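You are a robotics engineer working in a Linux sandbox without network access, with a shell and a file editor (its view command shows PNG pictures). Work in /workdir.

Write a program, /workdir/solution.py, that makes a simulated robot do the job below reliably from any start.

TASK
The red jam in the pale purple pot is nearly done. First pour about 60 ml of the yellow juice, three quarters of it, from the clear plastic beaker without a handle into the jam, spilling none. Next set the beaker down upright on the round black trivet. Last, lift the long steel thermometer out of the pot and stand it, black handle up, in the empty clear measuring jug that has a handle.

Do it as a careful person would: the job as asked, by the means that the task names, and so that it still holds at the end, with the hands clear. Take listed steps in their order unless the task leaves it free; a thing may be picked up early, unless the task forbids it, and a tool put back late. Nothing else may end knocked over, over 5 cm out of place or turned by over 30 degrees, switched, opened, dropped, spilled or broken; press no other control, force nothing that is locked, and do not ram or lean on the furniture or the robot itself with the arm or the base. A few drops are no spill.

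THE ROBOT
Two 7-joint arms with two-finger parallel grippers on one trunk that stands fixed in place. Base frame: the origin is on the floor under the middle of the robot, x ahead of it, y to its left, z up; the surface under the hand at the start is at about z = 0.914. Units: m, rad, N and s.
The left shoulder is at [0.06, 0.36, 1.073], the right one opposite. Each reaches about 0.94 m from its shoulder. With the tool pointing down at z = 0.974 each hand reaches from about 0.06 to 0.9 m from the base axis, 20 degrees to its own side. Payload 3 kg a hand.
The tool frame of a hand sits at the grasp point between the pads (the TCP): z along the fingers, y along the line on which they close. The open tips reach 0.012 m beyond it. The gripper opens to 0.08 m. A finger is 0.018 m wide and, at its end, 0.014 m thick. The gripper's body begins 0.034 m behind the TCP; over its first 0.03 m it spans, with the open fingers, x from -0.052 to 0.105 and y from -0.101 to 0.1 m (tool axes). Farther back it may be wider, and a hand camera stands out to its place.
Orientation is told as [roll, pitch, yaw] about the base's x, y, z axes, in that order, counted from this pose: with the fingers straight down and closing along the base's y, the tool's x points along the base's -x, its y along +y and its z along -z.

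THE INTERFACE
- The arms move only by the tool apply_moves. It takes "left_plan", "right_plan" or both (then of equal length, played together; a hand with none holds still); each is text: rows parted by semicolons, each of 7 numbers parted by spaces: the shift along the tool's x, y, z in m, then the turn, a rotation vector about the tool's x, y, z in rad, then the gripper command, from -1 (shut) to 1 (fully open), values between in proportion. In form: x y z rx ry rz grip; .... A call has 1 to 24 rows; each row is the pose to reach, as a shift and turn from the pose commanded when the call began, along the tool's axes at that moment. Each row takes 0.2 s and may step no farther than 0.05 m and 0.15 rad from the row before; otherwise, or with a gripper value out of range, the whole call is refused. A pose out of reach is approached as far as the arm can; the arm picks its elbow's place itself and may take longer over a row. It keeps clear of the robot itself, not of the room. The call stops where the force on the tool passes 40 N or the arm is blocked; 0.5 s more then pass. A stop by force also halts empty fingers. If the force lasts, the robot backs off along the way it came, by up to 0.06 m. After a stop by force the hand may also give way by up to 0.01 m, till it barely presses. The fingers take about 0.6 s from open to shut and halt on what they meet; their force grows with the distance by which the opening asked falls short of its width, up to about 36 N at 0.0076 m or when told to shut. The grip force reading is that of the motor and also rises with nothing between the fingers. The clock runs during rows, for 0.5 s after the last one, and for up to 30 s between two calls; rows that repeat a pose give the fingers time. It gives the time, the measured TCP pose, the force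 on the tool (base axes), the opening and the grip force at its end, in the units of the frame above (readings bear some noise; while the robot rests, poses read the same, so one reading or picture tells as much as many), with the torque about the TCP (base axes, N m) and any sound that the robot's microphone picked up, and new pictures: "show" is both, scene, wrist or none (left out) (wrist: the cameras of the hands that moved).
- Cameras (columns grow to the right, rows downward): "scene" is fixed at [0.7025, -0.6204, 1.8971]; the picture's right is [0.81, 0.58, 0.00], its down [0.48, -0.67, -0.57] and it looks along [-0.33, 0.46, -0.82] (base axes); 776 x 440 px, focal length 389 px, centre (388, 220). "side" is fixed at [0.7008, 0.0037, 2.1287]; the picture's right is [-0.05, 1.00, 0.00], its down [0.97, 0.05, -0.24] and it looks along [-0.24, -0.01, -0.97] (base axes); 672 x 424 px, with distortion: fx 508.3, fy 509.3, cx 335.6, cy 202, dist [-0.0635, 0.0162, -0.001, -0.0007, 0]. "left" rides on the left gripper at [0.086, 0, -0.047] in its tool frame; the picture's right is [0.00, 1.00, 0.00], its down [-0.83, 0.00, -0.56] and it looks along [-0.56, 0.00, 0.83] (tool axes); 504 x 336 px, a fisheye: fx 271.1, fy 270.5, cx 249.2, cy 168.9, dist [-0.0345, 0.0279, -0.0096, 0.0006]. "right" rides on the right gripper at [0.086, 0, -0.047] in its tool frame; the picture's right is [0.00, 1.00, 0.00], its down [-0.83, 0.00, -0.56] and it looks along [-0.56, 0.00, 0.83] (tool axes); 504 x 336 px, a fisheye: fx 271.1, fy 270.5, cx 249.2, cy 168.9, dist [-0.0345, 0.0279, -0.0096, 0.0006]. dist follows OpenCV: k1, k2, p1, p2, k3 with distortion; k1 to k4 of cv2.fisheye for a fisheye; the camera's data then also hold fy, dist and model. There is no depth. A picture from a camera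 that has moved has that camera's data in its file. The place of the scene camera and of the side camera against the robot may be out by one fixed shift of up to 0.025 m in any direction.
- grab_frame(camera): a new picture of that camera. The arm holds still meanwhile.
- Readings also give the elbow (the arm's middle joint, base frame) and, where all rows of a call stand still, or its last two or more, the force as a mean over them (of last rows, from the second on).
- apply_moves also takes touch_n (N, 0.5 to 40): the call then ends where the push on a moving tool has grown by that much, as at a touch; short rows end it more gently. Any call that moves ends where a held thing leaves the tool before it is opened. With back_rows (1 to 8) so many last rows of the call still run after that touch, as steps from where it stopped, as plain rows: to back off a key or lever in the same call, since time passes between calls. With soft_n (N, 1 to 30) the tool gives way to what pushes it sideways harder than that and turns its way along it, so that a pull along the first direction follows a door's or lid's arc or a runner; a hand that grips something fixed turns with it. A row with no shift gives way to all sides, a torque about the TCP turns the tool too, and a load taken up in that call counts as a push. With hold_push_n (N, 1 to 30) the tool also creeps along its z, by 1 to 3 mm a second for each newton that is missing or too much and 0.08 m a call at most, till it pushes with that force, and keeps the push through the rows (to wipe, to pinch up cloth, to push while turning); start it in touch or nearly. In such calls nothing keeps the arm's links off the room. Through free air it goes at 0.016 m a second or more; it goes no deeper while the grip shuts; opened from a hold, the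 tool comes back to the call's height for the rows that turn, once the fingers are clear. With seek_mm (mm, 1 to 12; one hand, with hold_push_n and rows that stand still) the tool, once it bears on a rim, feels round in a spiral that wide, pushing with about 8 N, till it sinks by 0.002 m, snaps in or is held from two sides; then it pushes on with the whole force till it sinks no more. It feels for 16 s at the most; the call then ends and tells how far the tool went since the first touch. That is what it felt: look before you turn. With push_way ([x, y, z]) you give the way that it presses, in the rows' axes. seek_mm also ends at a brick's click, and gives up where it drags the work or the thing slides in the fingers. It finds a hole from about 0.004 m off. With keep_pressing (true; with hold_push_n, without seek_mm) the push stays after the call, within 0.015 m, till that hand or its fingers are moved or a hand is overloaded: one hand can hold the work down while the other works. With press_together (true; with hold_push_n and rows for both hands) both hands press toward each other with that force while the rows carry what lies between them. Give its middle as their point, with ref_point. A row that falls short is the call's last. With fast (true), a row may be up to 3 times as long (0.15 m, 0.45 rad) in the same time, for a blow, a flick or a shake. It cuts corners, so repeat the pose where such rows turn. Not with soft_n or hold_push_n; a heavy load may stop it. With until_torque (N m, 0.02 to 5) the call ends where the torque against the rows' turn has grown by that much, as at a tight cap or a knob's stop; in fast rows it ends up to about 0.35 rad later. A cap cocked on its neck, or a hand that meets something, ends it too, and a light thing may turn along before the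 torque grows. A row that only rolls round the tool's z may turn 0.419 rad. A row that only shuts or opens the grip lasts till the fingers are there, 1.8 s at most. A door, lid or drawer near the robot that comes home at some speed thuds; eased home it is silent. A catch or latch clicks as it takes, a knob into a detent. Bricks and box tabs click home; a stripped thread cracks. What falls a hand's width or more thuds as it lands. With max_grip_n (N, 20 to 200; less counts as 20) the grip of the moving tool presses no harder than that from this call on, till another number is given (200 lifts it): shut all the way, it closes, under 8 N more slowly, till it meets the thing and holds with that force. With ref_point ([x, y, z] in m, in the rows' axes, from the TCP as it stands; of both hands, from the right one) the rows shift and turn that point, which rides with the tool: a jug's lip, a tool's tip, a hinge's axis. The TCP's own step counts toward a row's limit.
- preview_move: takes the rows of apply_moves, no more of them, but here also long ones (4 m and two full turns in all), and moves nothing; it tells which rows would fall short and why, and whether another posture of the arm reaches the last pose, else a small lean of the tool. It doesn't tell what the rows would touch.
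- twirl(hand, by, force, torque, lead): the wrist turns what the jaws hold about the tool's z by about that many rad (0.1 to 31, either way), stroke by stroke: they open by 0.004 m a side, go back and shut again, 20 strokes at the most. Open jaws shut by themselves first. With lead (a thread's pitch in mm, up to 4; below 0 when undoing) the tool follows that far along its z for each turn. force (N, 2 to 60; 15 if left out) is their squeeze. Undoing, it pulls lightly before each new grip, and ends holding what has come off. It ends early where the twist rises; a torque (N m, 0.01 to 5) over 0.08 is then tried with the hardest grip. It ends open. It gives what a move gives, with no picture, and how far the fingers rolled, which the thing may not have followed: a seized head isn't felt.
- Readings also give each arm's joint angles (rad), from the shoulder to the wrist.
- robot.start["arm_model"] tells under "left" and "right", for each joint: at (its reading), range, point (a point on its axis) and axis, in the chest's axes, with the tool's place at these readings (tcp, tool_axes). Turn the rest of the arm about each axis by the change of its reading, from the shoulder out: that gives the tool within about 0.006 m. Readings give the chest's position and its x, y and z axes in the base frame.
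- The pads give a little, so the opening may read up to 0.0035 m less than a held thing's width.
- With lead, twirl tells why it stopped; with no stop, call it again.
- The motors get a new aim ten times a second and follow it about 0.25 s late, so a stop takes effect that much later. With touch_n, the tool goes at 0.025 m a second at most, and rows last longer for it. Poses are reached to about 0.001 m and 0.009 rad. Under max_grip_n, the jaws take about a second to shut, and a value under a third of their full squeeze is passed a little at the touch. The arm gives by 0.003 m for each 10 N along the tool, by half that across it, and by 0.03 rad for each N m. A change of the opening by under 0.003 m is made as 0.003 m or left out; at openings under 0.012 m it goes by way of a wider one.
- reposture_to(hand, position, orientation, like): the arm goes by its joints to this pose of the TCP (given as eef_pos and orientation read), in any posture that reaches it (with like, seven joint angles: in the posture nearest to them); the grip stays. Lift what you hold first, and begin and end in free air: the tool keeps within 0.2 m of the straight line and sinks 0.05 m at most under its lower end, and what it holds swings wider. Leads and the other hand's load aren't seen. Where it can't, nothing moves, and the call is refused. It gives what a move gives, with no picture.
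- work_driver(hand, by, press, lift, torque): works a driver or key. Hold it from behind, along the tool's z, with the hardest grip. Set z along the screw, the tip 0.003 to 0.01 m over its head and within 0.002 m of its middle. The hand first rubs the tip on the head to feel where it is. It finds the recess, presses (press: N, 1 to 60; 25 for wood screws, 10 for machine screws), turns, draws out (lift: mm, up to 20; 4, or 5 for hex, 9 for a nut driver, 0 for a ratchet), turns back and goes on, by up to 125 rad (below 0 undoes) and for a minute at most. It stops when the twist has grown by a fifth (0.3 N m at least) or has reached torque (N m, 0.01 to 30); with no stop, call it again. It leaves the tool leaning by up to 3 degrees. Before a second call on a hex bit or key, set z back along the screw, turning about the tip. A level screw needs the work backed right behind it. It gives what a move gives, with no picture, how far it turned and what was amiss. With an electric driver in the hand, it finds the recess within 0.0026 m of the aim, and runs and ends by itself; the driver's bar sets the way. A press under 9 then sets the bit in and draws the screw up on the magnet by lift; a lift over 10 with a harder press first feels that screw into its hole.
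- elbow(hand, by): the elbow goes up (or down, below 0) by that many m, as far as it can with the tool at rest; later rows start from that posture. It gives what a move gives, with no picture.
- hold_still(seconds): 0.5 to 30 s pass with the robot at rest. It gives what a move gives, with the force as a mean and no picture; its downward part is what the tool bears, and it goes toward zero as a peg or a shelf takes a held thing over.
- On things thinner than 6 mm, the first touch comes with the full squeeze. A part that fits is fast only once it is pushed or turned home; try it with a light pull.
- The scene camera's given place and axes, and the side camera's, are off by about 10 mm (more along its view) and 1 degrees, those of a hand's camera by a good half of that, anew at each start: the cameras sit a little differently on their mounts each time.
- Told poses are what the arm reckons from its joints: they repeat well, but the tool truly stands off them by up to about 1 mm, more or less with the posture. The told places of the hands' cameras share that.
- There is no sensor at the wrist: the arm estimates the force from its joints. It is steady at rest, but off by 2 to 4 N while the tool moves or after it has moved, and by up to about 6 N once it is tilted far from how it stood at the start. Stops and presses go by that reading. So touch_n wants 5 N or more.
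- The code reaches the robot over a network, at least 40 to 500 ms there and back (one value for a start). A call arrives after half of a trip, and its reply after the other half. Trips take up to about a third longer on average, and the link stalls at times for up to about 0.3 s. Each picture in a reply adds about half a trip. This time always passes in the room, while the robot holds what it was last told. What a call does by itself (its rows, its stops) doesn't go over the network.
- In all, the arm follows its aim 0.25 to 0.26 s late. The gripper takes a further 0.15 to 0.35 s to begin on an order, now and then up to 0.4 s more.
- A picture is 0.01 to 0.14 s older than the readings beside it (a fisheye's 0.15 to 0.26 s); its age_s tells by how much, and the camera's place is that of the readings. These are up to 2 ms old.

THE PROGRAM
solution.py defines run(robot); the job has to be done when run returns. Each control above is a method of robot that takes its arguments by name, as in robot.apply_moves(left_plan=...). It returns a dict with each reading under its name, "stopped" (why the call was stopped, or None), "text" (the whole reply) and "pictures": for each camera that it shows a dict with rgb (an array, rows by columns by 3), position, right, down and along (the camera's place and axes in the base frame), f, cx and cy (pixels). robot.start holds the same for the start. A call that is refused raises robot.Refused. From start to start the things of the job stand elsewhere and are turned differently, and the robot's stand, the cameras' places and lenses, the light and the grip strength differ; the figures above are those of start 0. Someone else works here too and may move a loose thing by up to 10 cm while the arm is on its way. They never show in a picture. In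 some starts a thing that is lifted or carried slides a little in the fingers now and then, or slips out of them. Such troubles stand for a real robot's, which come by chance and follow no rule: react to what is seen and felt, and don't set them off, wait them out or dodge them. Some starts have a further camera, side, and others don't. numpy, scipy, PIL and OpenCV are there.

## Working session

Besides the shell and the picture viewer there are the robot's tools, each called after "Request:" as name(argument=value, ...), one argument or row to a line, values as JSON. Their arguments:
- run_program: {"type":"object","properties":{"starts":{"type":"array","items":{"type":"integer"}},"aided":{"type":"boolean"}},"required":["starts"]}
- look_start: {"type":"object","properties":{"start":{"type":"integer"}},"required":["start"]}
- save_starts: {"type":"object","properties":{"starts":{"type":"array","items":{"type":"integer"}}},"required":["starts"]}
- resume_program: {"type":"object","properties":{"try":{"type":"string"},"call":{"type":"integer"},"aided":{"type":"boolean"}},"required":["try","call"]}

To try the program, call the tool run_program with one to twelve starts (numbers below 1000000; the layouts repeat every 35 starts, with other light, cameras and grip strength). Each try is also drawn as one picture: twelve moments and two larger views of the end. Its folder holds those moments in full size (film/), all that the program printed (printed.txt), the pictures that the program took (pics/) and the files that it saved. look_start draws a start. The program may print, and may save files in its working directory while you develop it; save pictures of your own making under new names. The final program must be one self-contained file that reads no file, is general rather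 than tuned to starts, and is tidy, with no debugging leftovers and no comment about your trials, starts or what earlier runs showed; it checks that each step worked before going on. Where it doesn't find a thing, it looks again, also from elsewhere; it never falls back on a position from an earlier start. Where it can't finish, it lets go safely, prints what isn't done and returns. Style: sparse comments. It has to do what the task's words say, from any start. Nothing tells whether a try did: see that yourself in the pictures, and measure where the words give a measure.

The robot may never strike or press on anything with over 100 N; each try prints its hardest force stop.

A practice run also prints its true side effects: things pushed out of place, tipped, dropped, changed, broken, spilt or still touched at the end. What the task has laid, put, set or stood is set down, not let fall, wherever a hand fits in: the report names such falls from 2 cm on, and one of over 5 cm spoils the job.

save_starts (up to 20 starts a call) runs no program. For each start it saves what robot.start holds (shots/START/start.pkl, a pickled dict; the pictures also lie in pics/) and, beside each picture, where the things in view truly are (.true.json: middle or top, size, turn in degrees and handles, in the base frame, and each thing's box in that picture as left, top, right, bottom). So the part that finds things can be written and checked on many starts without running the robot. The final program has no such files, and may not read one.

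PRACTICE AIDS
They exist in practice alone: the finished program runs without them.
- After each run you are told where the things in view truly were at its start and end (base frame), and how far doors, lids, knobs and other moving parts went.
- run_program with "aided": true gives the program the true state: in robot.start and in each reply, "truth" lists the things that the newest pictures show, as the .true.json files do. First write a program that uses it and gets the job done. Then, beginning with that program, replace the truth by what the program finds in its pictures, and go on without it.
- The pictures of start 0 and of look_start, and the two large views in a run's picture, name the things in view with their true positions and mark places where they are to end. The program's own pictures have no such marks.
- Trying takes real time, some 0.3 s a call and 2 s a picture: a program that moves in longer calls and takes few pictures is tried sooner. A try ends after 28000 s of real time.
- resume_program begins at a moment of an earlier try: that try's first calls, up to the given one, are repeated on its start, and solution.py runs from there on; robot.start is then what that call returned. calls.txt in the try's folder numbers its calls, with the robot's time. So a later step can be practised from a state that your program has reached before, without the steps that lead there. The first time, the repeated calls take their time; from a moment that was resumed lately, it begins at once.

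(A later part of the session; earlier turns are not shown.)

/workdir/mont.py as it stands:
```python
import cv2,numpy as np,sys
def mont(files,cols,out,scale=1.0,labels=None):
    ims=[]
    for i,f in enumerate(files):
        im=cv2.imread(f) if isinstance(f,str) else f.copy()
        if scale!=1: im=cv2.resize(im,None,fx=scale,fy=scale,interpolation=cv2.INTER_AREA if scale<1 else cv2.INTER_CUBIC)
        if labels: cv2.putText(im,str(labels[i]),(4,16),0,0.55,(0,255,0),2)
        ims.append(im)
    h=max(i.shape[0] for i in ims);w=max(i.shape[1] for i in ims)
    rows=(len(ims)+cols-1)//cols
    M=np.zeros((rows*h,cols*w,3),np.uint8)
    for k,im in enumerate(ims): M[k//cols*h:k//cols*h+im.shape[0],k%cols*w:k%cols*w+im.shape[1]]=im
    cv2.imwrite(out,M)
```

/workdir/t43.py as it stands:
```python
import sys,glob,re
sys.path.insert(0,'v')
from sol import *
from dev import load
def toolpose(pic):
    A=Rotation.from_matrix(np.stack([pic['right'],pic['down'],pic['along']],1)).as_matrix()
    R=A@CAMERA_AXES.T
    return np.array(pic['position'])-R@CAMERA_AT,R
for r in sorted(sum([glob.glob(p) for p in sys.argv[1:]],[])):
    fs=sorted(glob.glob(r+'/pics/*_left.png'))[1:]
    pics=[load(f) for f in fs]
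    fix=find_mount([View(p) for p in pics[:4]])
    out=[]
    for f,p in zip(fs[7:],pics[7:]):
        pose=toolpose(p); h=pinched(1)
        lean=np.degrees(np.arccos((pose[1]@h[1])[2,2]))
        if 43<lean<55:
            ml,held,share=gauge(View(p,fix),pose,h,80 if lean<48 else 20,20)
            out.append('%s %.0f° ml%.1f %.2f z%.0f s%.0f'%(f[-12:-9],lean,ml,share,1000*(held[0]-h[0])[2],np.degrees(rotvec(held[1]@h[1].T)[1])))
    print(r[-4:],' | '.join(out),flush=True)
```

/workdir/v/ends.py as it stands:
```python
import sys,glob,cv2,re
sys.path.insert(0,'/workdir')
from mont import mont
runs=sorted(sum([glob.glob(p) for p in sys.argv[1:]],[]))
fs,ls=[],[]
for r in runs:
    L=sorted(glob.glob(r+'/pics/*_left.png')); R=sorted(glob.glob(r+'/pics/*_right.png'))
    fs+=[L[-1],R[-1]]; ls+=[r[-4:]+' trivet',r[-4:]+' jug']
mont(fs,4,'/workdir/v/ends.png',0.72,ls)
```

Request:
run_program(
  starts=[2076,2077,2078,2079,2080,2081,2082,2083,2084,2085,2086,2087],
)

```text
start 2076: the program ran to its end; ended at 220 s after 138 calls; force stops 0; side effects: none; picture: runs/053_start2076/film.png
truly, at the start (base frame, m): measuring beaker middle [0.401, 0.124, 0.965], turned -93.0 degrees; jam pot middle [0.387, -0.131, 0.975], turned 88.0 degrees; trivet top [0.337, 0.377, 0.932], turned -151.0 degrees; jam thermometer middle [0.257, -0.083, 1.08], turned 69.0 degrees; measuring jug top [0.404, -0.516, 0.918], turned -7.0 degrees; dotted spatula middle [0.416, -0.234, 1.015], turned -164.0 degrees; measuring jug middle [0.419, -0.518, 0.986], turned -7.0 degrees; strawberry middle [0.56, -0.37, 0.929], turned -90.0 degrees; strawberry middle [0.6, -0.42, 0.93], turned -23.0 degrees; strawberry middle [0.55, -0.465, 0.929], turned 111.0 degrees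; strawberry middle [0.64, -0.386, 0.927], turned 46.0 degrees; strawberry middle [0.65, -0.455, 0.93], turned 178.0 degrees; bruised strawberry middle [0.61, -0.507, 0.927], turned -113.0 degrees; jar lid middle [0.695, 0.13, 0.994], turned -80.0 degrees; slotted spoon middle [0.942, -0.38, 1.267], turned 173.0 degrees; skimmer middle [0.942, -0.28, 1.257], turned -175.0 degrees
truly, at the end (base frame, m): measuring beaker middle [0.336, 0.376, 0.983], turned 123.0 degrees; jam pot middle [0.387, -0.131, 0.975], turned 88.0 degrees; trivet top [0.337, 0.377, 0.932], turned -151.0 degrees; jam thermometer middle [0.404, -0.475, 1.081], turned -176.0 degrees; measuring jug top [0.404, -0.516, 0.918], turned -7.0 degrees; dotted spatula middle [0.415, -0.234, 1.015], turned -163.0 degrees; thermometer clip middle [0.401, -0.488, 1.028], turned to -19.0 degrees (shut -19.0, open 25.0); trivet middle [0.337, 0.377, 0.923], turned -151.0 degrees; measuring jug middle [0.419, -0.518, 0.986], turned -7.0 degrees
truly, parts that move: thermometer clip turns from -19 (shut) to 25 (open) degrees: -7.7 at the start, -19 to -7.7 on the way, -19 at the end; dial turns from 0 (shut) to 355 (open) degrees: 0 at the start, 0 to 0 on the way, 0 at the end; front right burner knob turns from 0 (shut) to 165 (open) degrees: 0 at the start, 0 to 0 on the way, 0 at the end
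Done; about 60 of 77 ml of juice were poured.

start 2077: the program ran to its end; ended at 239 s after 143 calls; force stops 0; side effects: none; picture: runs/053_start2077/film.png
truly, at the start (base frame, m): measuring beaker middle [0.592, 0.244, 0.965], turned -15.0 degrees; jam pot middle [0.477, -0.028, 0.975], turned 0.0 degrees; trivet top [0.427, 0.584, 0.932], turned -82.0 degrees; jam thermometer middle [0.521, 0.103, 1.08], turned -19.0 degrees; measuring jug top [0.466, -0.465, 0.918], turned -132.0 degrees; dotted spatula middle [0.375, -0.059, 1.015], turned 108.0 degrees; thermometer clip middle [0.525, 0.103, 1.024], turned to -7.7 degrees (shut -19.0, open 25.0); jar lid middle [0.795, 0.23, 0.994], turned -80.0 degrees; open canning jar middle [0.795, 0.33, 0.956], turned -60.0 degrees; spoon rest middle [0.725, 0.45, 0.928], turned -6.0 degrees; capped canning jar middle [0.795, 0.23, 0.956], turned -80.0 degrees
truly, at the end (base frame, m): measuring beaker middle [0.428, 0.586, 0.983], turned -118.0 degrees; jam pot middle [0.477, -0.028, 0.975], turned 0.0 degrees; trivet top [0.427, 0.584, 0.932], turned -82.0 degrees; jam thermometer middle [0.469, -0.423, 1.082], turned 180.0 degrees; measuring jug top [0.466, -0.464, 0.918], turned -131.0 degrees; thermometer clip middle [0.465, -0.436, 1.028], turned to -19.0 degrees (shut -19.0, open 25.0); dotted spatula middle [0.375, -0.059, 1.015], turned 108.0 degrees; trivet middle [0.427, 0.584, 0.923], turned -82.0 degrees; measuring jug middle [0.457, -0.475, 0.986], turned -131.0 degrees
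truly, parts that move: thermometer clip turns from -19 (shut) to 25 (open) degrees: -7.7 at the start, -19 to -7.7 on the way, -19 at the end; dial turns from 0 (shut) to 355 (open) degrees: 0 at the start, 0 to 0 on the way, 0 at the end; front right burner knob turns from 0 (shut) to 165 (open) degrees: 0 at the start, 0 to 0 on the way, 0 at the end; back right burner knob turns from 0 (shut) to 165 (open) degrees: 0 at the start, 0 to 0 on the way, 0 at the end; kitchen scale tare button slides from 0 (shut) to 2 (open) mm: -0 at the start, -0 to -0 on the way, -0 at the end; wide cabinet drawer slides from 0 (shut) to 400 (open) mm: 0 at the start, 0 to 0 on the way, 0 at the end
Done; about 62 of 81 ml of juice were poured.

start 2078: the program ran to its end; ended at 198 s after 132 calls; force stops 0; side effects: none; picture: runs/053_start2078/film.png
truly, at the start (base frame, m): measuring beaker middle [0.359, 0.21, 0.965], turned 93.0 degrees; jam pot middle [0.442, -0.058, 0.975], turned -91.0 degrees; trivet top [0.431, 0.419, 0.932], turned 161.0 degrees; jam thermometer middle [0.573, -0.104, 1.08], turned -110.0 degrees; measuring jug top [0.379, -0.427, 0.918], turned -81.0 degrees; thermometer clip middle [0.572, -0.108, 1.024], turned to -7.7 degrees (shut -19.0, open 25.0); dotted spatula middle [0.412, 0.045, 1.015], turned 17.0 degrees; jar lid middle [0.745, 0.18, 0.994], turned -80.0 degrees; trivet middle [0.431, 0.419, 0.923], turned 161.0 degrees; open canning jar middle [0.745, 0.28, 0.956], turned -60.0 degrees
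truly, at the end (base frame, m): measuring beaker middle [0.43, 0.419, 0.983], turned 117.0 degrees; jam pot middle [0.442, -0.058, 0.975], turned -91.0 degrees; trivet top [0.431, 0.419, 0.932], turned 161.0 degrees; jam thermometer middle [0.386, -0.385, 1.081], turned 177.0 degrees; measuring jug top [0.379, -0.427, 0.918], turned -81.0 degrees; thermometer clip middle [0.382, -0.399, 1.028], turned to -19.0 degrees (shut -19.0, open 25.0); trivet middle [0.431, 0.419, 0.923], turned 161.0 degrees; dotted spatula middle [0.412, 0.045, 1.015], turned 17.0 degrees; measuring jug middle [0.381, -0.441, 0.986], turned -81.0 degrees
truly, parts that move: thermometer clip turns from -19 (shut) to 25 (open) degrees: -7.7 at the start, -19 to -7.7 on the way, -19 at the end; dial turns from 0 (shut) to 355 (open) degrees: 0 at the start, 0 to 0 on the way, 0 at the end; front right burner knob turns from 0 (shut) to 165 (open) degrees: 0 at the start, 0 to 0 on the way, 0 at the end; wide cabinet drawer slides from 0 (shut) to 400 (open) mm: 0 at the start, 0 to 0 on the way, 0 at the end
Done; about 58 of 80 ml of juice were poured.

start 2079: the program ran to its end; ended at 239 s after 136 calls; force stops 0; side effects: none; picture: runs/053_start2079/film.png
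truly, at the start (base frame, m): measuring beaker middle [0.461, 0.268, 0.965], turned 104.0 degrees; jam pot middle [0.46, -0.041, 0.975], turned 172.0 degrees; trivet top [0.436, 0.457, 0.932], turned 95.0 degrees; jam thermometer middle [0.398, -0.165, 1.08], turned 153.0 degrees; measuring jug top [0.343, -0.531, 0.918], turned 0.0 degrees; thermometer clip middle [0.394, -0.164, 1.024], turned to -7.7 degrees (shut -19.0, open 25.0); dotted spatula middle [0.566, -0.024, 1.015], turned -80.0 degrees; strawberry middle [0.61, -0.32, 0.929], turned -90.0 degrees; jar lid middle [0.745, 0.18, 0.994], turned -80.0 degrees; strawberry middle [0.65, -0.37, 0.93], turned -23.0 degrees; strawberry middle [0.69, -0.336, 0.927], turned 46.0 degrees; strawberry middle [0.6, -0.415, 0.929], turned 111.0 degrees; capped canning jar middle [0.745, 0.18, 0.956], turned -80.0 degrees; strawberry middle [0.7, -0.405, 0.93], turned 178.0 degrees; dial middle [0.755, 0.065, 0.962], turned to 0.0 degrees (shut 0.0, open 355.0); skimmer middle [0.992, -0.23, 1.257], turned -175.0 degrees
truly, at the end (base frame, m): measuring beaker middle [0.437, 0.456, 0.983], turned 16.0 degrees; jam pot middle [0.46, -0.041, 0.975], turned 172.0 degrees; trivet top [0.436, 0.457, 0.932], turned 95.0 degrees; jam thermometer middle [0.346, -0.488, 1.082], turned -179.0 degrees; trivet middle [0.436, 0.457, 0.923], turned 95.0 degrees; measuring jug middle [0.357, -0.53, 0.986], turned -1.0 degrees
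truly, parts that move: thermometer clip turns from -19 (shut) to 25 (open) degrees: -7.7 at the start, -7.7 to -7.7 on the way, -7.7 at the end; dial turns from 0 (shut) to 355 (open) degrees: 0 at the start, 0 to 0 on the way, 0 at the end; drawer cabinet top drawer slides from 0 (shut) to 400 (open) mm: 0 at the start, 0 to 0 on the way, 0 at the end; front right burner knob turns from 0 (shut) to 165 (open) degrees: 0 at the start, 0 to 0 on the way, 0 at the end
Done; about 61 of 82 ml of juice were poured.

start 2080: the program ran to its end; ended at 281 s after 145 calls; force stops 0; side effects: none; picture: runs/053_start2080/film.png
truly, at the start (base frame, m): measuring beaker middle [0.355, 0.175, 0.965], turned -42.0 degrees; jam pot middle [0.488, -0.066, 0.975], turned 4.0 degrees; trivet top [0.38, 0.398, 0.932], turned -111.0 degrees; jam thermometer middle [0.524, 0.068, 1.08], turned -16.0 degrees; measuring jug top [0.385, -0.601, 0.918], turned -18.0 degrees; dotted spatula middle [0.388, -0.104, 1.015], turned 111.0 degrees; thermometer clip middle [0.528, 0.068, 1.024], turned to -7.7 degrees (shut -19.0, open 25.0); strawberry middle [0.61, -0.32, 0.929], turned -90.0 degrees; strawberry middle [0.6, -0.415, 0.929], turned 111.0 degrees; strawberry middle [0.65, -0.37, 0.93], turned -23.0 degrees; strawberry middle [0.69, -0.336, 0.927], turned 46.0 degrees; strawberry middle [0.7, -0.405, 0.93], turned 178.0 degrees; bruised strawberry middle [0.659, -0.457, 0.927], turned -113.0 degrees
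truly, at the end (base frame, m): measuring beaker middle [0.381, 0.397, 0.983], turned -91.0 degrees; jam pot middle [0.488, -0.066, 0.975], turned 4.0 degrees; trivet top [0.38, 0.398, 0.932], turned -111.0 degrees; jam thermometer middle [0.389, -0.559, 1.081], turned 179.0 degrees; measuring jug top [0.385, -0.601, 0.918], turned -18.0 degrees; thermometer clip middle [0.384, -0.572, 1.028], turned to -19.0 degrees (shut -19.0, open 25.0); trivet middle [0.38, 0.398, 0.923], turned -111.0 degrees; measuring jug middle [0.399, -0.606, 0.986], turned -18.0 degrees; dotted spatula middle [0.388, -0.104, 1.015], turned 112.0 degrees
truly, parts that move: thermometer clip turns from -19 (shut) to 25 (open) degrees: -7.7 at the start, -19 to -7.7 on the way, -19 at the end; drawer cabinet top drawer slides from 0 (shut) to 400 (open) mm: 0 at the start, 0 to 0 on the way, 0 at the end; dial turns from 0 (shut) to 355 (open) degrees: 0 at the start, 0 to 0 on the way, 0 at the end; front right burner knob turns from 0 (shut) to 165 (open) degrees: 0 at the start, 0 to 0 on the way, 0 at the end; kitchen scale tare button slides from 0 (shut) to 2 (open) mm: -0 at the start, -0 to -0 on the way, -0 at the end
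Done; about 61 of 80 ml of juice were poured.

start 2081: the program ran to its end; ended at 225 s after 135 calls; force stops 0; side effects: none; picture: runs/053_start2081/film.png
truly, at the start (base frame, m): measuring beaker middle [0.436, 0.148, 0.965], turned -58.0 degrees; jam pot middle [0.533, -0.194, 0.975], turned -2.0 degrees; trivet top [0.472, 0.382, 0.932], turned 179.0 degrees; jam thermometer middle [0.581, -0.064, 1.08], turned -21.0 degrees; measuring jug top [0.506, -0.538, 0.918], turned 143.0 degrees; thermometer clip middle [0.585, -0.064, 1.024], turned to -7.7 degrees (shut -19.0, open 25.0); dotted spatula middle [0.43, -0.223, 1.015], turned 106.0 degrees; measuring jug middle [0.494, -0.529, 0.986], turned 143.0 degrees; strawberry middle [0.66, -0.37, 0.929], turned -90.0 degrees; trivet middle [0.472, 0.382, 0.923], turned 179.0 degrees; strawberry middle [0.65, -0.465, 0.929], turned 111.0 degrees; jar lid middle [0.795, 0.13, 0.994], turned -80.0 degrees; strawberry middle [0.7, -0.42, 0.93], turned -23.0 degrees
truly, at the end (base frame, m): measuring beaker middle [0.475, 0.382, 0.983], turned 86.0 degrees; jam pot middle [0.533, -0.194, 0.975], turned -2.0 degrees; trivet top [0.472, 0.382, 0.932], turned 179.0 degrees; jam thermometer middle [0.465, -0.545, 1.081], turned -75.0 degrees; measuring jug top [0.506, -0.538, 0.918], turned 143.0 degrees; thermometer clip middle [0.479, -0.546, 1.028], turned to -19.0 degrees (shut -19.0, open 25.0); trivet middle [0.472, 0.382, 0.923], turned 179.0 degrees; measuring jug middle [0.494, -0.529, 0.986], turned 143.0 degrees
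truly, parts that move: thermometer clip turns from -19 (shut) to 25 (open) degrees: -7.7 at the start, -19 to -7.7 on the way, -19 at the end; drawer cabinet top drawer slides from 0 (shut) to 400 (open) mm: 0 at the start, 0 to 0 on the way, 0 at the end; dial turns from 0 (shut) to 355 (open) degrees: 0 at the start, 0 to 0 on the way, 0 at the end; front right burner knob turns from 0 (shut) to 165 (open) degrees: 0 at the start, 0 to 0 on the way, 0 at the end; kitchen scale tare button slides from 0 (shut) to 2 (open) mm: -0 at the start, -0 to -0 on the way, -0 at the end
Done; about 61 of 77 ml of juice were poured.

start 2082: the program ran to its end; ended at 227 s after 137 calls; force stops 0; side effects: none; picture: runs/053_start2082/film.png
truly, at the start (base frame, m): measuring beaker middle [0.453, 0.242, 0.965], turned 112.0 degrees; jam pot middle [0.407, -0.071, 0.975], turned -82.0 degrees; trivet top [0.4, 0.493, 0.932], turned -100.0 degrees; jam thermometer middle [0.543, -0.096, 1.08], turned -101.0 degrees; measuring jug top [0.375, -0.394, 0.918], turned -6.0 degrees; thermometer clip middle [0.544, -0.1, 1.024], turned to -7.7 degrees (shut -19.0, open 25.0); dotted spatula middle [0.361, 0.026, 1.015], turned 26.0 degrees
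truly, at the end (base frame, m): measuring beaker middle [0.399, 0.493, 0.983], turned 93.0 degrees; jam pot middle [0.407, -0.071, 0.975], turned -82.0 degrees; trivet top [0.4, 0.493, 0.932], turned -100.0 degrees; jam thermometer middle [0.377, -0.352, 1.081], turned -177.0 degrees; thermometer clip middle [0.374, -0.366, 1.028], turned to -19.0 degrees (shut -19.0, open 25.0); dotted spatula middle [0.361, 0.026, 1.015], turned 26.0 degrees; trivet middle [0.4, 0.493, 0.923], turned -100.0 degrees; measuring jug middle [0.39, -0.395, 0.986], turned -6.0 degrees
truly, parts that move: thermometer clip turns from -19 (shut) to 25 (open) degrees: -7.7 at the start, -19 to -7.6 on the way, -19 at the end; dial turns from 0 (shut) to 355 (open) degrees: 0 at the start, 0 to 0 on the way, 0 at the end; drawer cabinet top drawer slides from 0 (shut) to 400 (open) mm: 0 at the start, 0 to 0 on the way, 0 at the end; front right burner knob turns from 0 (shut) to 165 (open) degrees: 0 at the start, 0 to 0 on the way, 0 at the end; back right burner knob turns from 0 (shut) to 165 (open) degrees: 0 at the start, 0 to 0 on the way, 0 at the end
Done; about 62 of 81 ml of juice were poured.

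start 2083: the program ran to its end; ended at 254 s after 143 calls; force stops 0; side effects: none; picture: runs/053_start2083/film.png
truly, at the start (base frame, m): measuring beaker middle [0.374, 0.398, 0.965], turned 76.0 degrees; jam pot middle [0.506, -0.008, 0.975], turned 178.0 degrees; trivet top [0.398, 0.604, 0.932], turned -173.0 degrees; jam thermometer middle [0.456, -0.137, 1.08], turned 158.0 degrees; measuring jug top [0.427, -0.551, 0.918], turned -66.0 degrees; dotted spatula middle [0.61, 0.019, 1.015], turned -75.0 degrees; strawberry middle [0.61, -0.27, 0.929], turned -90.0 degrees
truly, at the end (base frame, m): measuring beaker middle [0.398, 0.604, 0.983], turned 13.0 degrees; jam pot middle [0.506, -0.008, 0.975], turned 178.0 degrees; trivet top [0.398, 0.604, 0.932], turned -173.0 degrees; jam thermometer middle [0.422, -0.593, 1.081], turned -2.0 degrees; measuring jug top [0.427, -0.551, 0.918], turned -66.0 degrees; thermometer clip middle [0.426, -0.58, 1.028], turned to -19.0 degrees (shut -19.0, open 25.0); measuring jug middle [0.433, -0.564, 0.986], turned -66.0 degrees; trivet middle [0.398, 0.604, 0.923], turned -173.0 degrees
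truly, parts that move: thermometer clip turns from -19 (shut) to 25 (open) degrees: -7.7 at the start, -19 to -7.7 on the way, -19 at the end; drawer cabinet top drawer slides from 0 (shut) to 400 (open) mm: 0 at the start, 0 to 0 on the way, 0 at the end; front right burner knob turns from 0 (shut) to 165 (open) degrees: 0 at the start, 0 to 0 on the way, 0 at the end; dial turns from 0 (shut) to 355 (open) degrees: 0 at the start, 0 to 0 on the way, 0 at the end; back right burner knob turns from 0 (shut) to 165 (open) degrees: 0 at the start, 0 to 0 on the way, 0 at the end; kitchen scale tare button slides from 0 (shut) to 2 (open) mm: -0 at the start, -0 to -0 on the way, -0 at the end
Done; about 63 of 80 ml of juice were poured.

start 2084: the program ran to its end; ended at 207 s after 134 calls; force stops 0; side effects: none; picture: runs/053_start2084/film.png
truly, at the start (base frame, m): measuring beaker middle [0.366, 0.237, 0.965], turned 16.0 degrees; jam pot middle [0.406, -0.029, 0.975], turned -17.0 degrees; trivet top [0.374, 0.483, 0.932], turned 104.0 degrees; jam thermometer middle [0.488, 0.083, 1.08], turned -37.0 degrees; measuring jug top [0.346, -0.591, 0.918], turned -125.0 degrees; slotted spoon middle [0.942, -0.28, 1.267], turned 173.0 degrees; skimmer middle [0.942, -0.18, 1.257], turned -175.0 degrees; turner middle [0.94, -0.38, 1.266], turned 180.0 degrees; strawberry middle [0.64, -0.286, 0.927], turned 46.0 degrees; strawberry middle [0.6, -0.32, 0.93], turned -23.0 degrees; strawberry middle [0.56, -0.27, 0.929], turned -90.0 degrees; strawberry middle [0.65, -0.355, 0.93], turned 178.0 degrees; strawberry middle [0.55, -0.365, 0.929], turned 111.0 degrees; steel mixing bowl middle [0.84, -0.28, 0.976], turned -90.0 degrees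; bruised strawberry middle [0.61, -0.407, 0.927], turned -113.0 degrees; jar lid middle [0.695, 0.23, 0.994], turned -80.0 degrees
truly, at the end (base frame, m): measuring beaker middle [0.375, 0.482, 0.983], turned 67.0 degrees; jam pot middle [0.406, -0.029, 0.975], turned -17.0 degrees; trivet top [0.374, 0.483, 0.932], turned 104.0 degrees; jam thermometer middle [0.361, -0.551, 1.082], turned 165.0 degrees; measuring jug top [0.346, -0.591, 0.918], turned -125.0 degrees; thermometer clip middle [0.354, -0.562, 1.028], turned to -19.0 degrees (shut -19.0, open 25.0); trivet middle [0.374, 0.483, 0.923], turned 104.0 degrees; measuring jug middle [0.338, -0.603, 0.986], turned -125.0 degrees; strawberry middle [0.55, -0.365, 0.929], turned 111.0 degrees
truly, parts that move: thermometer clip turns from -19 (shut) to 25 (open) degrees: -7.7 at the start, -19 to -7.7 on the way, -19 at the end; dial turns from 0 (shut) to 355 (open) degrees: 0 at the start, 0 to 0 on the way, 0 at the end; front right burner knob turns from 0 (shut) to 165 (open) degrees: 0 at the start, 0 to 0 on the way, 0 at the end; back right burner knob turns from 0 (shut) to 165 (open) degrees: 0 at the start, 0 to 0 on the way, 0 at the end; kitchen scale tare button slides from 0 (shut) to 2 (open) mm: -0 at the start, -0 to -0 on the way, -0 at the end
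Done; about 60 of 80 ml of juice were poured.

start 2085: the program ran to its end; ended at 238 s after 135 calls; force stops 0; side effects: none; picture: runs/053_start2085/film.png
truly, at the start (base frame, m): measuring beaker middle [0.524, 0.187, 0.965], turned 3.0 degrees; jam pot middle [0.475, -0.07, 0.975], turned -91.0 degrees; trivet top [0.377, 0.423, 0.932], turned 166.0 degrees; jam thermometer middle [0.606, -0.116, 1.08], turned -110.0 degrees; measuring jug top [0.438, -0.483, 0.918], turned 163.0 degrees; thermometer clip middle [0.605, -0.12, 1.024], turned to -7.7 degrees (shut -19.0, open 25.0); strawberry middle [0.61, -0.32, 0.929], turned -90.0 degrees; dotted spatula middle [0.445, 0.033, 1.015], turned 17.0 degrees; strawberry middle [0.65, -0.37, 0.93], turned -23.0 degrees; strawberry middle [0.69, -0.336, 0.927], turned 46.0 degrees; strawberry middle [0.6, -0.415, 0.929], turned 111.0 degrees; jar lid middle [0.745, 0.18, 0.994], turned -80.0 degrees; strawberry middle [0.7, -0.405, 0.93], turned 178.0 degrees; slotted spoon middle [0.992, -0.33, 1.267], turned 173.0 degrees; skimmer middle [0.992, -0.23, 1.257], turned -175.0 degrees; bruised strawberry middle [0.659, -0.457, 0.927], turned -113.0 degrees
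truly, at the end (base frame, m): measuring beaker middle [0.377, 0.423, 0.983], turned -56.0 degrees; jam pot middle [0.475, -0.07, 0.975], turned -91.0 degrees; trivet top [0.377, 0.423, 0.932], turned 166.0 degrees; jam thermometer middle [0.438, -0.442, 1.082], turned -179.0 degrees; measuring jug top [0.438, -0.483, 0.918], turned 163.0 degrees; thermometer clip middle [0.435, -0.454, 1.028], turned to -19.0 degrees (shut -19.0, open 25.0); trivet middle [0.377, 0.423, 0.923], turned 166.0 degrees; measuring jug middle [0.424, -0.478, 0.986], turned 163.0 degrees; dotted spatula middle [0.445, 0.033, 1.015], turned 17.0 degrees
truly, parts that move: thermometer clip turns from -19 (shut) to 25 (open) degrees: -7.7 at the start, -19 to -7.7 on the way, -19 at the end; dial turns from 0 (shut) to 355 (open) degrees: 0 at the start, 0 to 0 on the way, 0 at the end; drawer cabinet top drawer slides from 0 (shut) to 400 (open) mm: 0 at the start, 0 to 0 on the way, 0 at the end; front right burner knob turns from 0 (shut) to 165 (open) degrees: 0 at the start, 0 to 0 on the way, 0 at the end; wide cabinet drawer slides from 0 (shut) to 400 (open) mm: 0 at the start, 0 to 0 on the way, 0 at the end
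Done; about 62 of 79 ml of juice were poured.

start 2086: the program ran to its end; ended at 238 s after 136 calls; force stops 0; side effects: none; picture: runs/053_start2086/film.png
truly, at the start (base frame, m): measuring beaker middle [0.594, 0.254, 0.965], turned 47.0 degrees; jam pot middle [0.421, -0.055, 0.975], turned -75.0 degrees; trivet top [0.406, 0.283, 0.932], turned 101.0 degrees; jam thermometer middle [0.559, -0.063, 1.08], turned -94.0 degrees; measuring jug top [0.481, -0.521, 0.918], turned 110.0 degrees; thermometer clip middle [0.56, -0.067, 1.024], turned to -7.7 degrees (shut -19.0, open 25.0); dotted spatula middle [0.364, 0.035, 1.015], turned 33.0 degrees; strawberry middle [0.61, -0.32, 0.929], turned -90.0 degrees; strawberry middle [0.65, -0.37, 0.93], turned -23.0 degrees; strawberry middle [0.6, -0.415, 0.929], turned 111.0 degrees; strawberry middle [0.69, -0.336, 0.927], turned 46.0 degrees; measuring jug middle [0.476, -0.507, 0.986], turned 110.0 degrees; strawberry middle [0.7, -0.405, 0.93], turned 178.0 degrees; slotted spoon middle [0.992, -0.33, 1.267], turned 173.0 degrees; skimmer middle [0.992, -0.23, 1.257], turned -175.0 degrees; trivet middle [0.406, 0.283, 0.923], turned 101.0 degrees
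truly, at the end (base frame, m): measuring beaker middle [0.406, 0.283, 0.983], turned -56.0 degrees; jam pot middle [0.421, -0.055, 0.975], turned -75.0 degrees; trivet top [0.406, 0.283, 0.932], turned 101.0 degrees; jam thermometer middle [0.483, -0.477, 1.079], turned -176.0 degrees; measuring jug middle [0.476, -0.507, 0.986], turned 110.0 degrees; strawberry middle [0.61, -0.32, 0.929], turned -90.0 degrees
truly, parts that move: thermometer clip turns from -19 (shut) to 25 (open) degrees: -7.7 at the start, -7.7 to -7.7 on the way, -7.7 at the end; dial turns from 0 (shut) to 355 (open) degrees: 0 at the start, 0 to 0 on the way, 0 at the end; kitchen scale tare button slides from 0 (shut) to 2 (open) mm: -0 at the start, -0 to -0 on the way, -0 at the end
Done; about 63 of 80 ml of juice were poured.

start 2087: the program ran to its end; ended at 198 s after 136 calls; force stops 0; side effects: none; picture: runs/053_start2087/film.png
truly, at the start (base frame, m): measuring beaker middle [0.419, 0.215, 0.965], turned 91.0 degrees; jam pot middle [0.499, -0.053, 0.975], turned -173.0 degrees; trivet top [0.392, 0.46, 0.932], turned 64.0 degrees; jam thermometer middle [0.472, -0.189, 1.08], turned 168.0 degrees; measuring jug top [0.386, -0.368, 0.918], turned 111.0 degrees; thermometer clip middle [0.468, -0.189, 1.024], turned to -7.7 degrees (shut -19.0, open 25.0); measuring jug middle [0.381, -0.354, 0.986], turned 111.0 degrees; dotted spatula middle [0.597, -0.009, 1.015], turned -65.0 degrees; strawberry middle [0.61, -0.32, 0.929], turned -90.0 degrees
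truly, at the end (base frame, m): measuring beaker middle [0.391, 0.46, 0.983], turned 7.0 degrees; jam pot middle [0.499, -0.053, 0.975], turned -173.0 degrees; trivet top [0.392, 0.46, 0.932], turned 64.0 degrees; jam thermometer middle [0.398, -0.326, 1.081], turned 168.0 degrees; measuring jug top [0.386, -0.368, 0.918], turned 111.0 degrees; thermometer clip middle [0.394, -0.345, 1.029], turned to -19.0 degrees (shut -19.0, open 25.0); trivet middle [0.392, 0.46, 0.923], turned 64.0 degrees; dotted spatula middle [0.597, -0.009, 1.015], turned -64.0 degrees; measuring jug middle [0.381, -0.354, 0.986], turned 111.0 degrees
truly, parts that move: thermometer clip turns from -19 (shut) to 25 (open) degrees: -7.7 at the start, -19 to -7.7 on the way, -19 at the end; drawer cabinet top drawer slides from 0 (shut) to 400 (open) mm: 0 at the start, 0 to 0 on the way, 0 at the end; dial turns from 0 (shut) to 355 (open) degrees: 0 at the start, 0 to 0 on the way, 0 at the end; front right burner knob turns from 0 (shut) to 165 (open) degrees: 0 at the start, 0 to 0 on the way, 0 at the end; back right burner knob turns from 0 (shut) to 165 (open) degrees: 0 at the start, 0 to 0 on the way, 0 at the end; wide cabinet drawer slides from 0 (shut) to 400 (open) mm: 0 at the start, 0 to 0 on the way, 0 at the end
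Done; about 58 of 78 ml of juice were poured.
```

```bash
cd /workdir; python3 t43.py 'runs/053_*' 2>&1 | tail -30; python3 v/ends.py 'runs/053_*'
```

```text
2076 076 45° ml79.3 0.76 z-1 s-2 | 081 45° ml78.9 0.79 z-1 s-1 | 095 52° ml17.3 0.70 z-1 s-0
2077 076 45° ml81.2 0.76 z1 s-0 | 081 45° ml80.3 0.77 z0 s0 | 096 52° ml19.0 0.74 z1 s-1
2078 067 45° ml81.2 0.67 z-1 s-2 | 072 45° ml81.0 0.68 z-1 s-2 | 087 52° ml22.1 0.77 z-1 s-1
2079 075 45° ml80.5 0.70 z-0 s-1 | 079 45° ml80.9 0.76 z0 s-1 | 095 52° ml21.3 0.76 z0 s-1
2080 084 45° ml79.7 0.77 z-0 s0 | 089 45° ml80.4 0.82 z0 s-0 | 103 53° ml19.2 0.79 z-1 s0
2081 069 45° ml77.7 0.59 z-1 s-0 | 074 45° ml77.5 0.77 z-1 s-0 | 088 52° ml16.1 0.82 z-2 s0
2082 072 45° ml81.3 0.77 z1 s-1 | 076 45° ml82.5 0.73 z1 s-1 | 092 52° ml19.0 0.70 z2 s-1
2083 078 45° ml79.7 0.77 z0 s-1 | 082 45° ml79.8 0.74 z0 s-1 | 097 52° ml16.8 0.82 z-0 s-1
2084 068 45° ml80.7 0.74 z0 s-1 | 072 45° ml80.9 0.77 z1 s-1 | 086 52° ml19.6 0.85 z0 s-1
2085 073 45° ml81.2 0.80 z1 s-0 | 078 45° ml81.0 0.80 z1 s-1 | 092 52° ml17.8 0.80 z0 s-0
2086 074 45° ml81.4 0.79 z-0 s-1 | 078 45° ml81.5 0.77 z-1 s-1 | 092 52° ml16.7 0.71 z-0 s-1 | 095 52° ml17.2 0.74 z-0 s-1
2087 071 45° ml79.5 0.89 z-0 s-0 | 075 45° ml79.5 0.89 z-0 s-0 | 089 52° ml20.6 0.79 z-0 s-1
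```

View /workdir/v/ends.png

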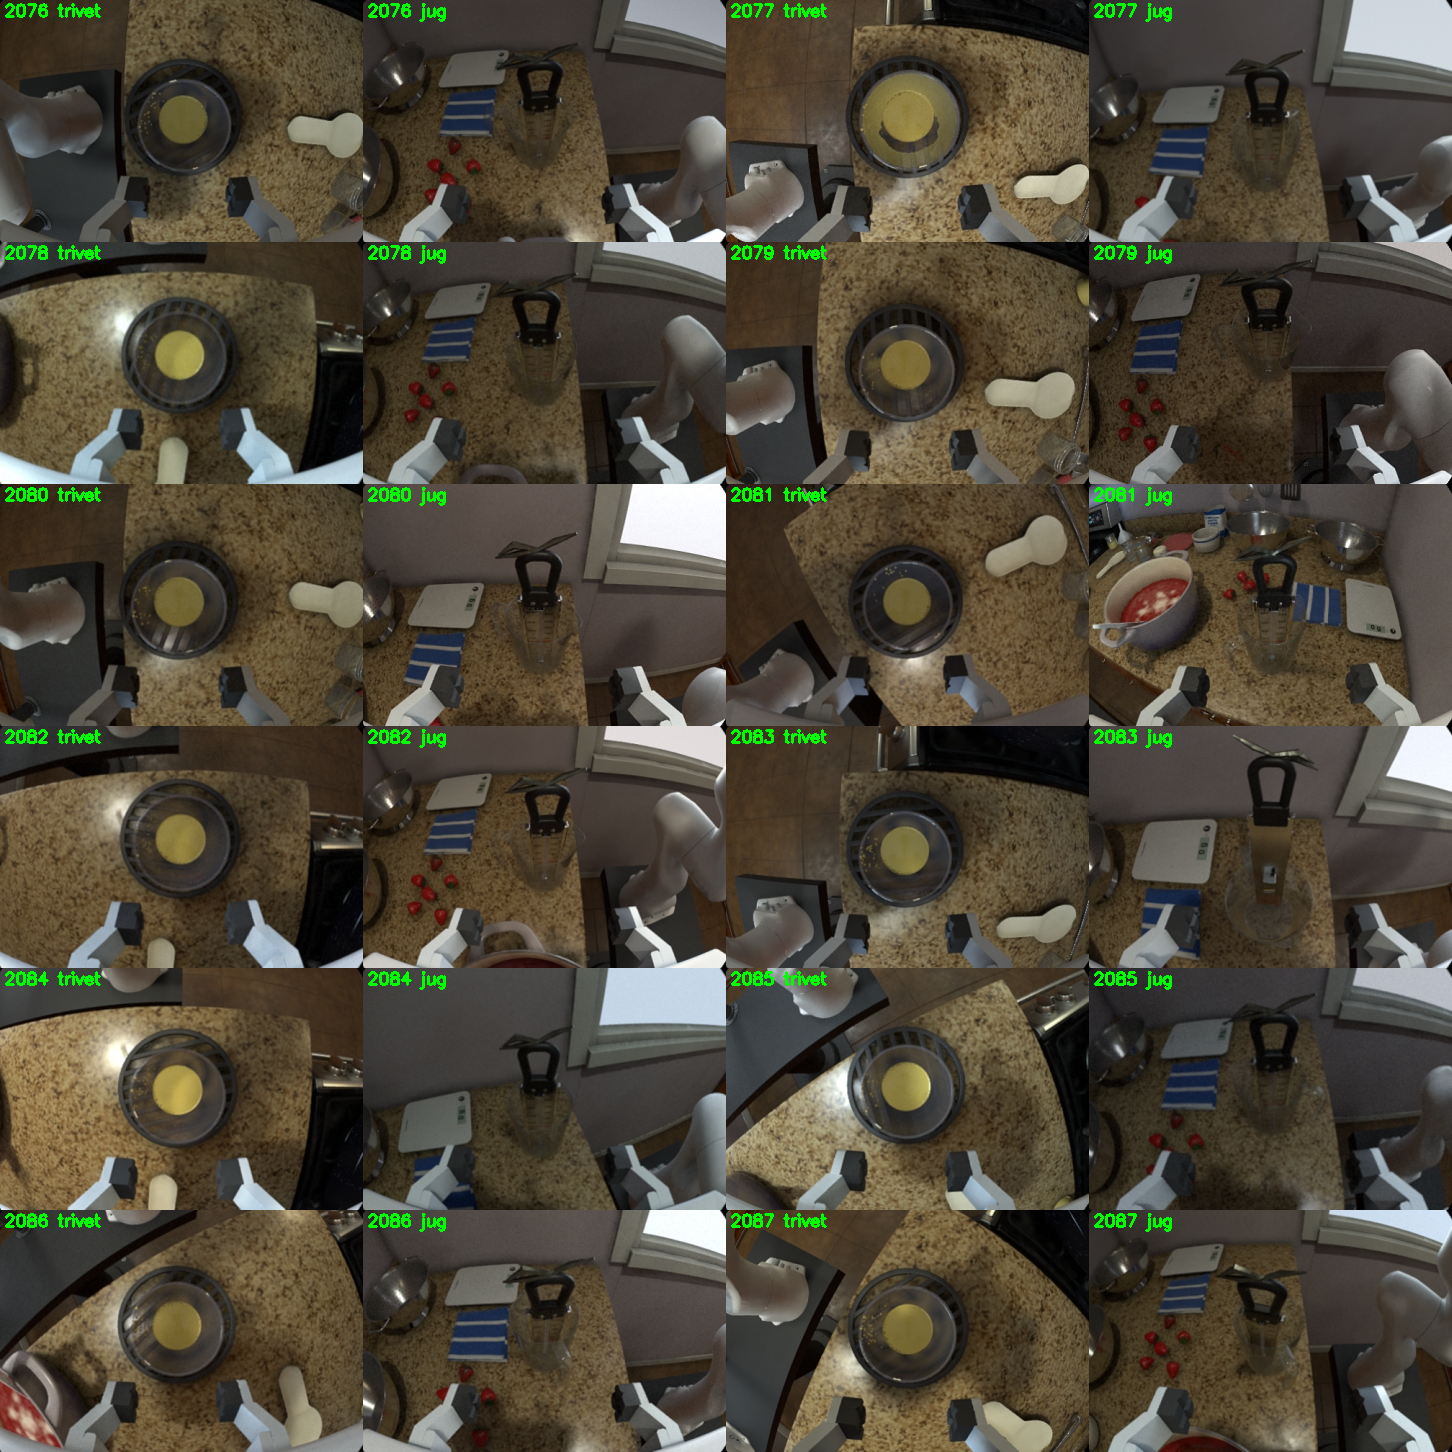

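```bash
cd /workdir && ls runs/053_start2077/pics | grep png | tr '\n' ' '; sed -n '60,125p' runs/053_start2077/calls.txt | cut -c1-150; python3 - <<'E'
import glob,cv2
from mont import mont
fs=[f for f in sorted(glob.glob('runs/053_start2077/pics/*left.png')) if 50<int(f.split('/')[-1][:3])<120]
mont([cv2.imread(f) for f in fs],3,'v/m.png',1.0,[f[-12:] for f in fs])
E
```

```text
000_left.png 000_right.png 000_scene.png 000_side.png 007_left.png 012_left.png 016_right.png 021_right.png 026_right.png 030_right.png 035_left.png 040_left.png 046_left.png 051_left.png 055_left.png 076_left.png 079_right.png 081_left.png 096_left.png 104_left.png 106_left.png 117_left.png 119_left.png 127_right.png 132_right.png 137_right.png 143_right.png 155_right.png 169_right.png 60 87.5 s apply_moves
61 91.1 s apply_moves
62 92.2 s hold_still
63 92.4 s grab_frame
64 93.6 s hold_still
65 93.8 s grab_frame
66 95.5 s hold_still
67 95.7 s grab_frame
68 99.2 s apply_moves
69 100.9 s apply_moves
70 102.5 s apply_moves
71 104.2 s apply_moves
72 105.8 s apply_moves
73 107.4 s apply_moves
74 109.1 s apply_moves
75 110.7 s apply_moves
76 112.8 s hold_still
77 115.9 s apply_moves
78 117.5 s hold_still
79 117.7 s grab_frame
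80 123.1 s apply_moves
81 124.2 s preview_move
82 129.2 s apply_moves
83 134.3 s apply_moves
84 135.4 s hold_still
85 135.5 s grab_frame
86 137.3 s hold_still
87 137.4 s grab_frame
88 140.8 s apply_moves
89 144.5 s apply_moves
90 146.1 s apply_moves
91 148.0 s apply_moves
92 149.8 s apply_moves
93 150.4 s preview_move
94 152.2 s apply_moves
95 153.3 s hold_still
96 153.5 s grab_frame
97 154.7 s hold_still
98 154.9 s grab_frame
99 155.2 s preview_move
100 158.7 s apply_moves
101 159.6 s elbow
102 160.0 s preview_move
103 162.1 s apply_moves
104 163.2 s hold_still
105 163.3 s grab_frame
106 164.3 s apply_moves
107 164.9 s preview_move
108 168.4 s apply_moves
109 169.5 s hold_still
110 169.7 s grab_frame
111 170.3 s preview_move
112 172.6 s apply_moves
113 173.7 s hold_still
114 173.8 s grab_frame
115 174.6 s preview_move
116 178.6 s apply_moves
117 182.8 s apply_moves
118 183.9 s hold_still
119 184.1 s grab_frame
120 187.6 s apply_moves
121 189.2 s apply_moves
122 191.8 s apply_moves
123 194.3 s apply_moves
124 194.8 s preview_move
125 199.2 s apply_moves
```

View /workdir/v/m.png

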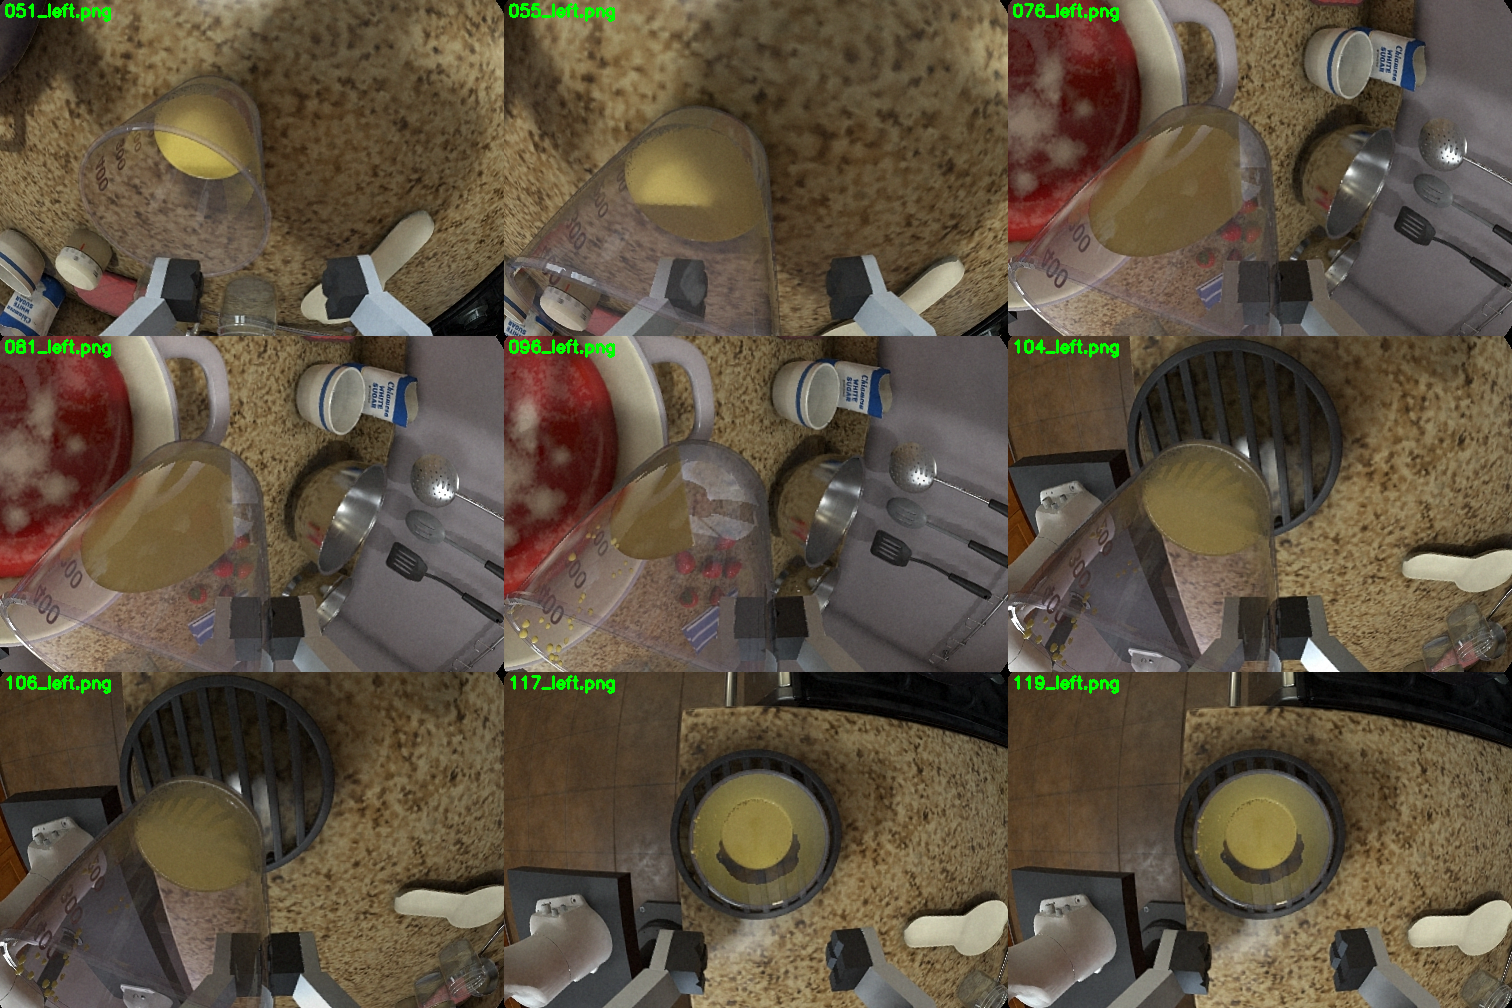

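```bash
cd /workdir && ls runs/053_start2077/film; python3 - <<'E'
import cv2
im=cv2.imread('runs/053_start2077/film.png'); print(im.shape)
h=im.shape[0]; cv2.imwrite('v/m.png',im[int(h*0.58):])
E
```

```text
00_0s.png
01_18s.png
02_31s.png
03_51s.png
04_67s.png
05_87s.png
06_106s.png
07_123s.png
08_152s.png
09_183s.png
10_208s.png
11_239s.png
(1000, 1280, 3)
```

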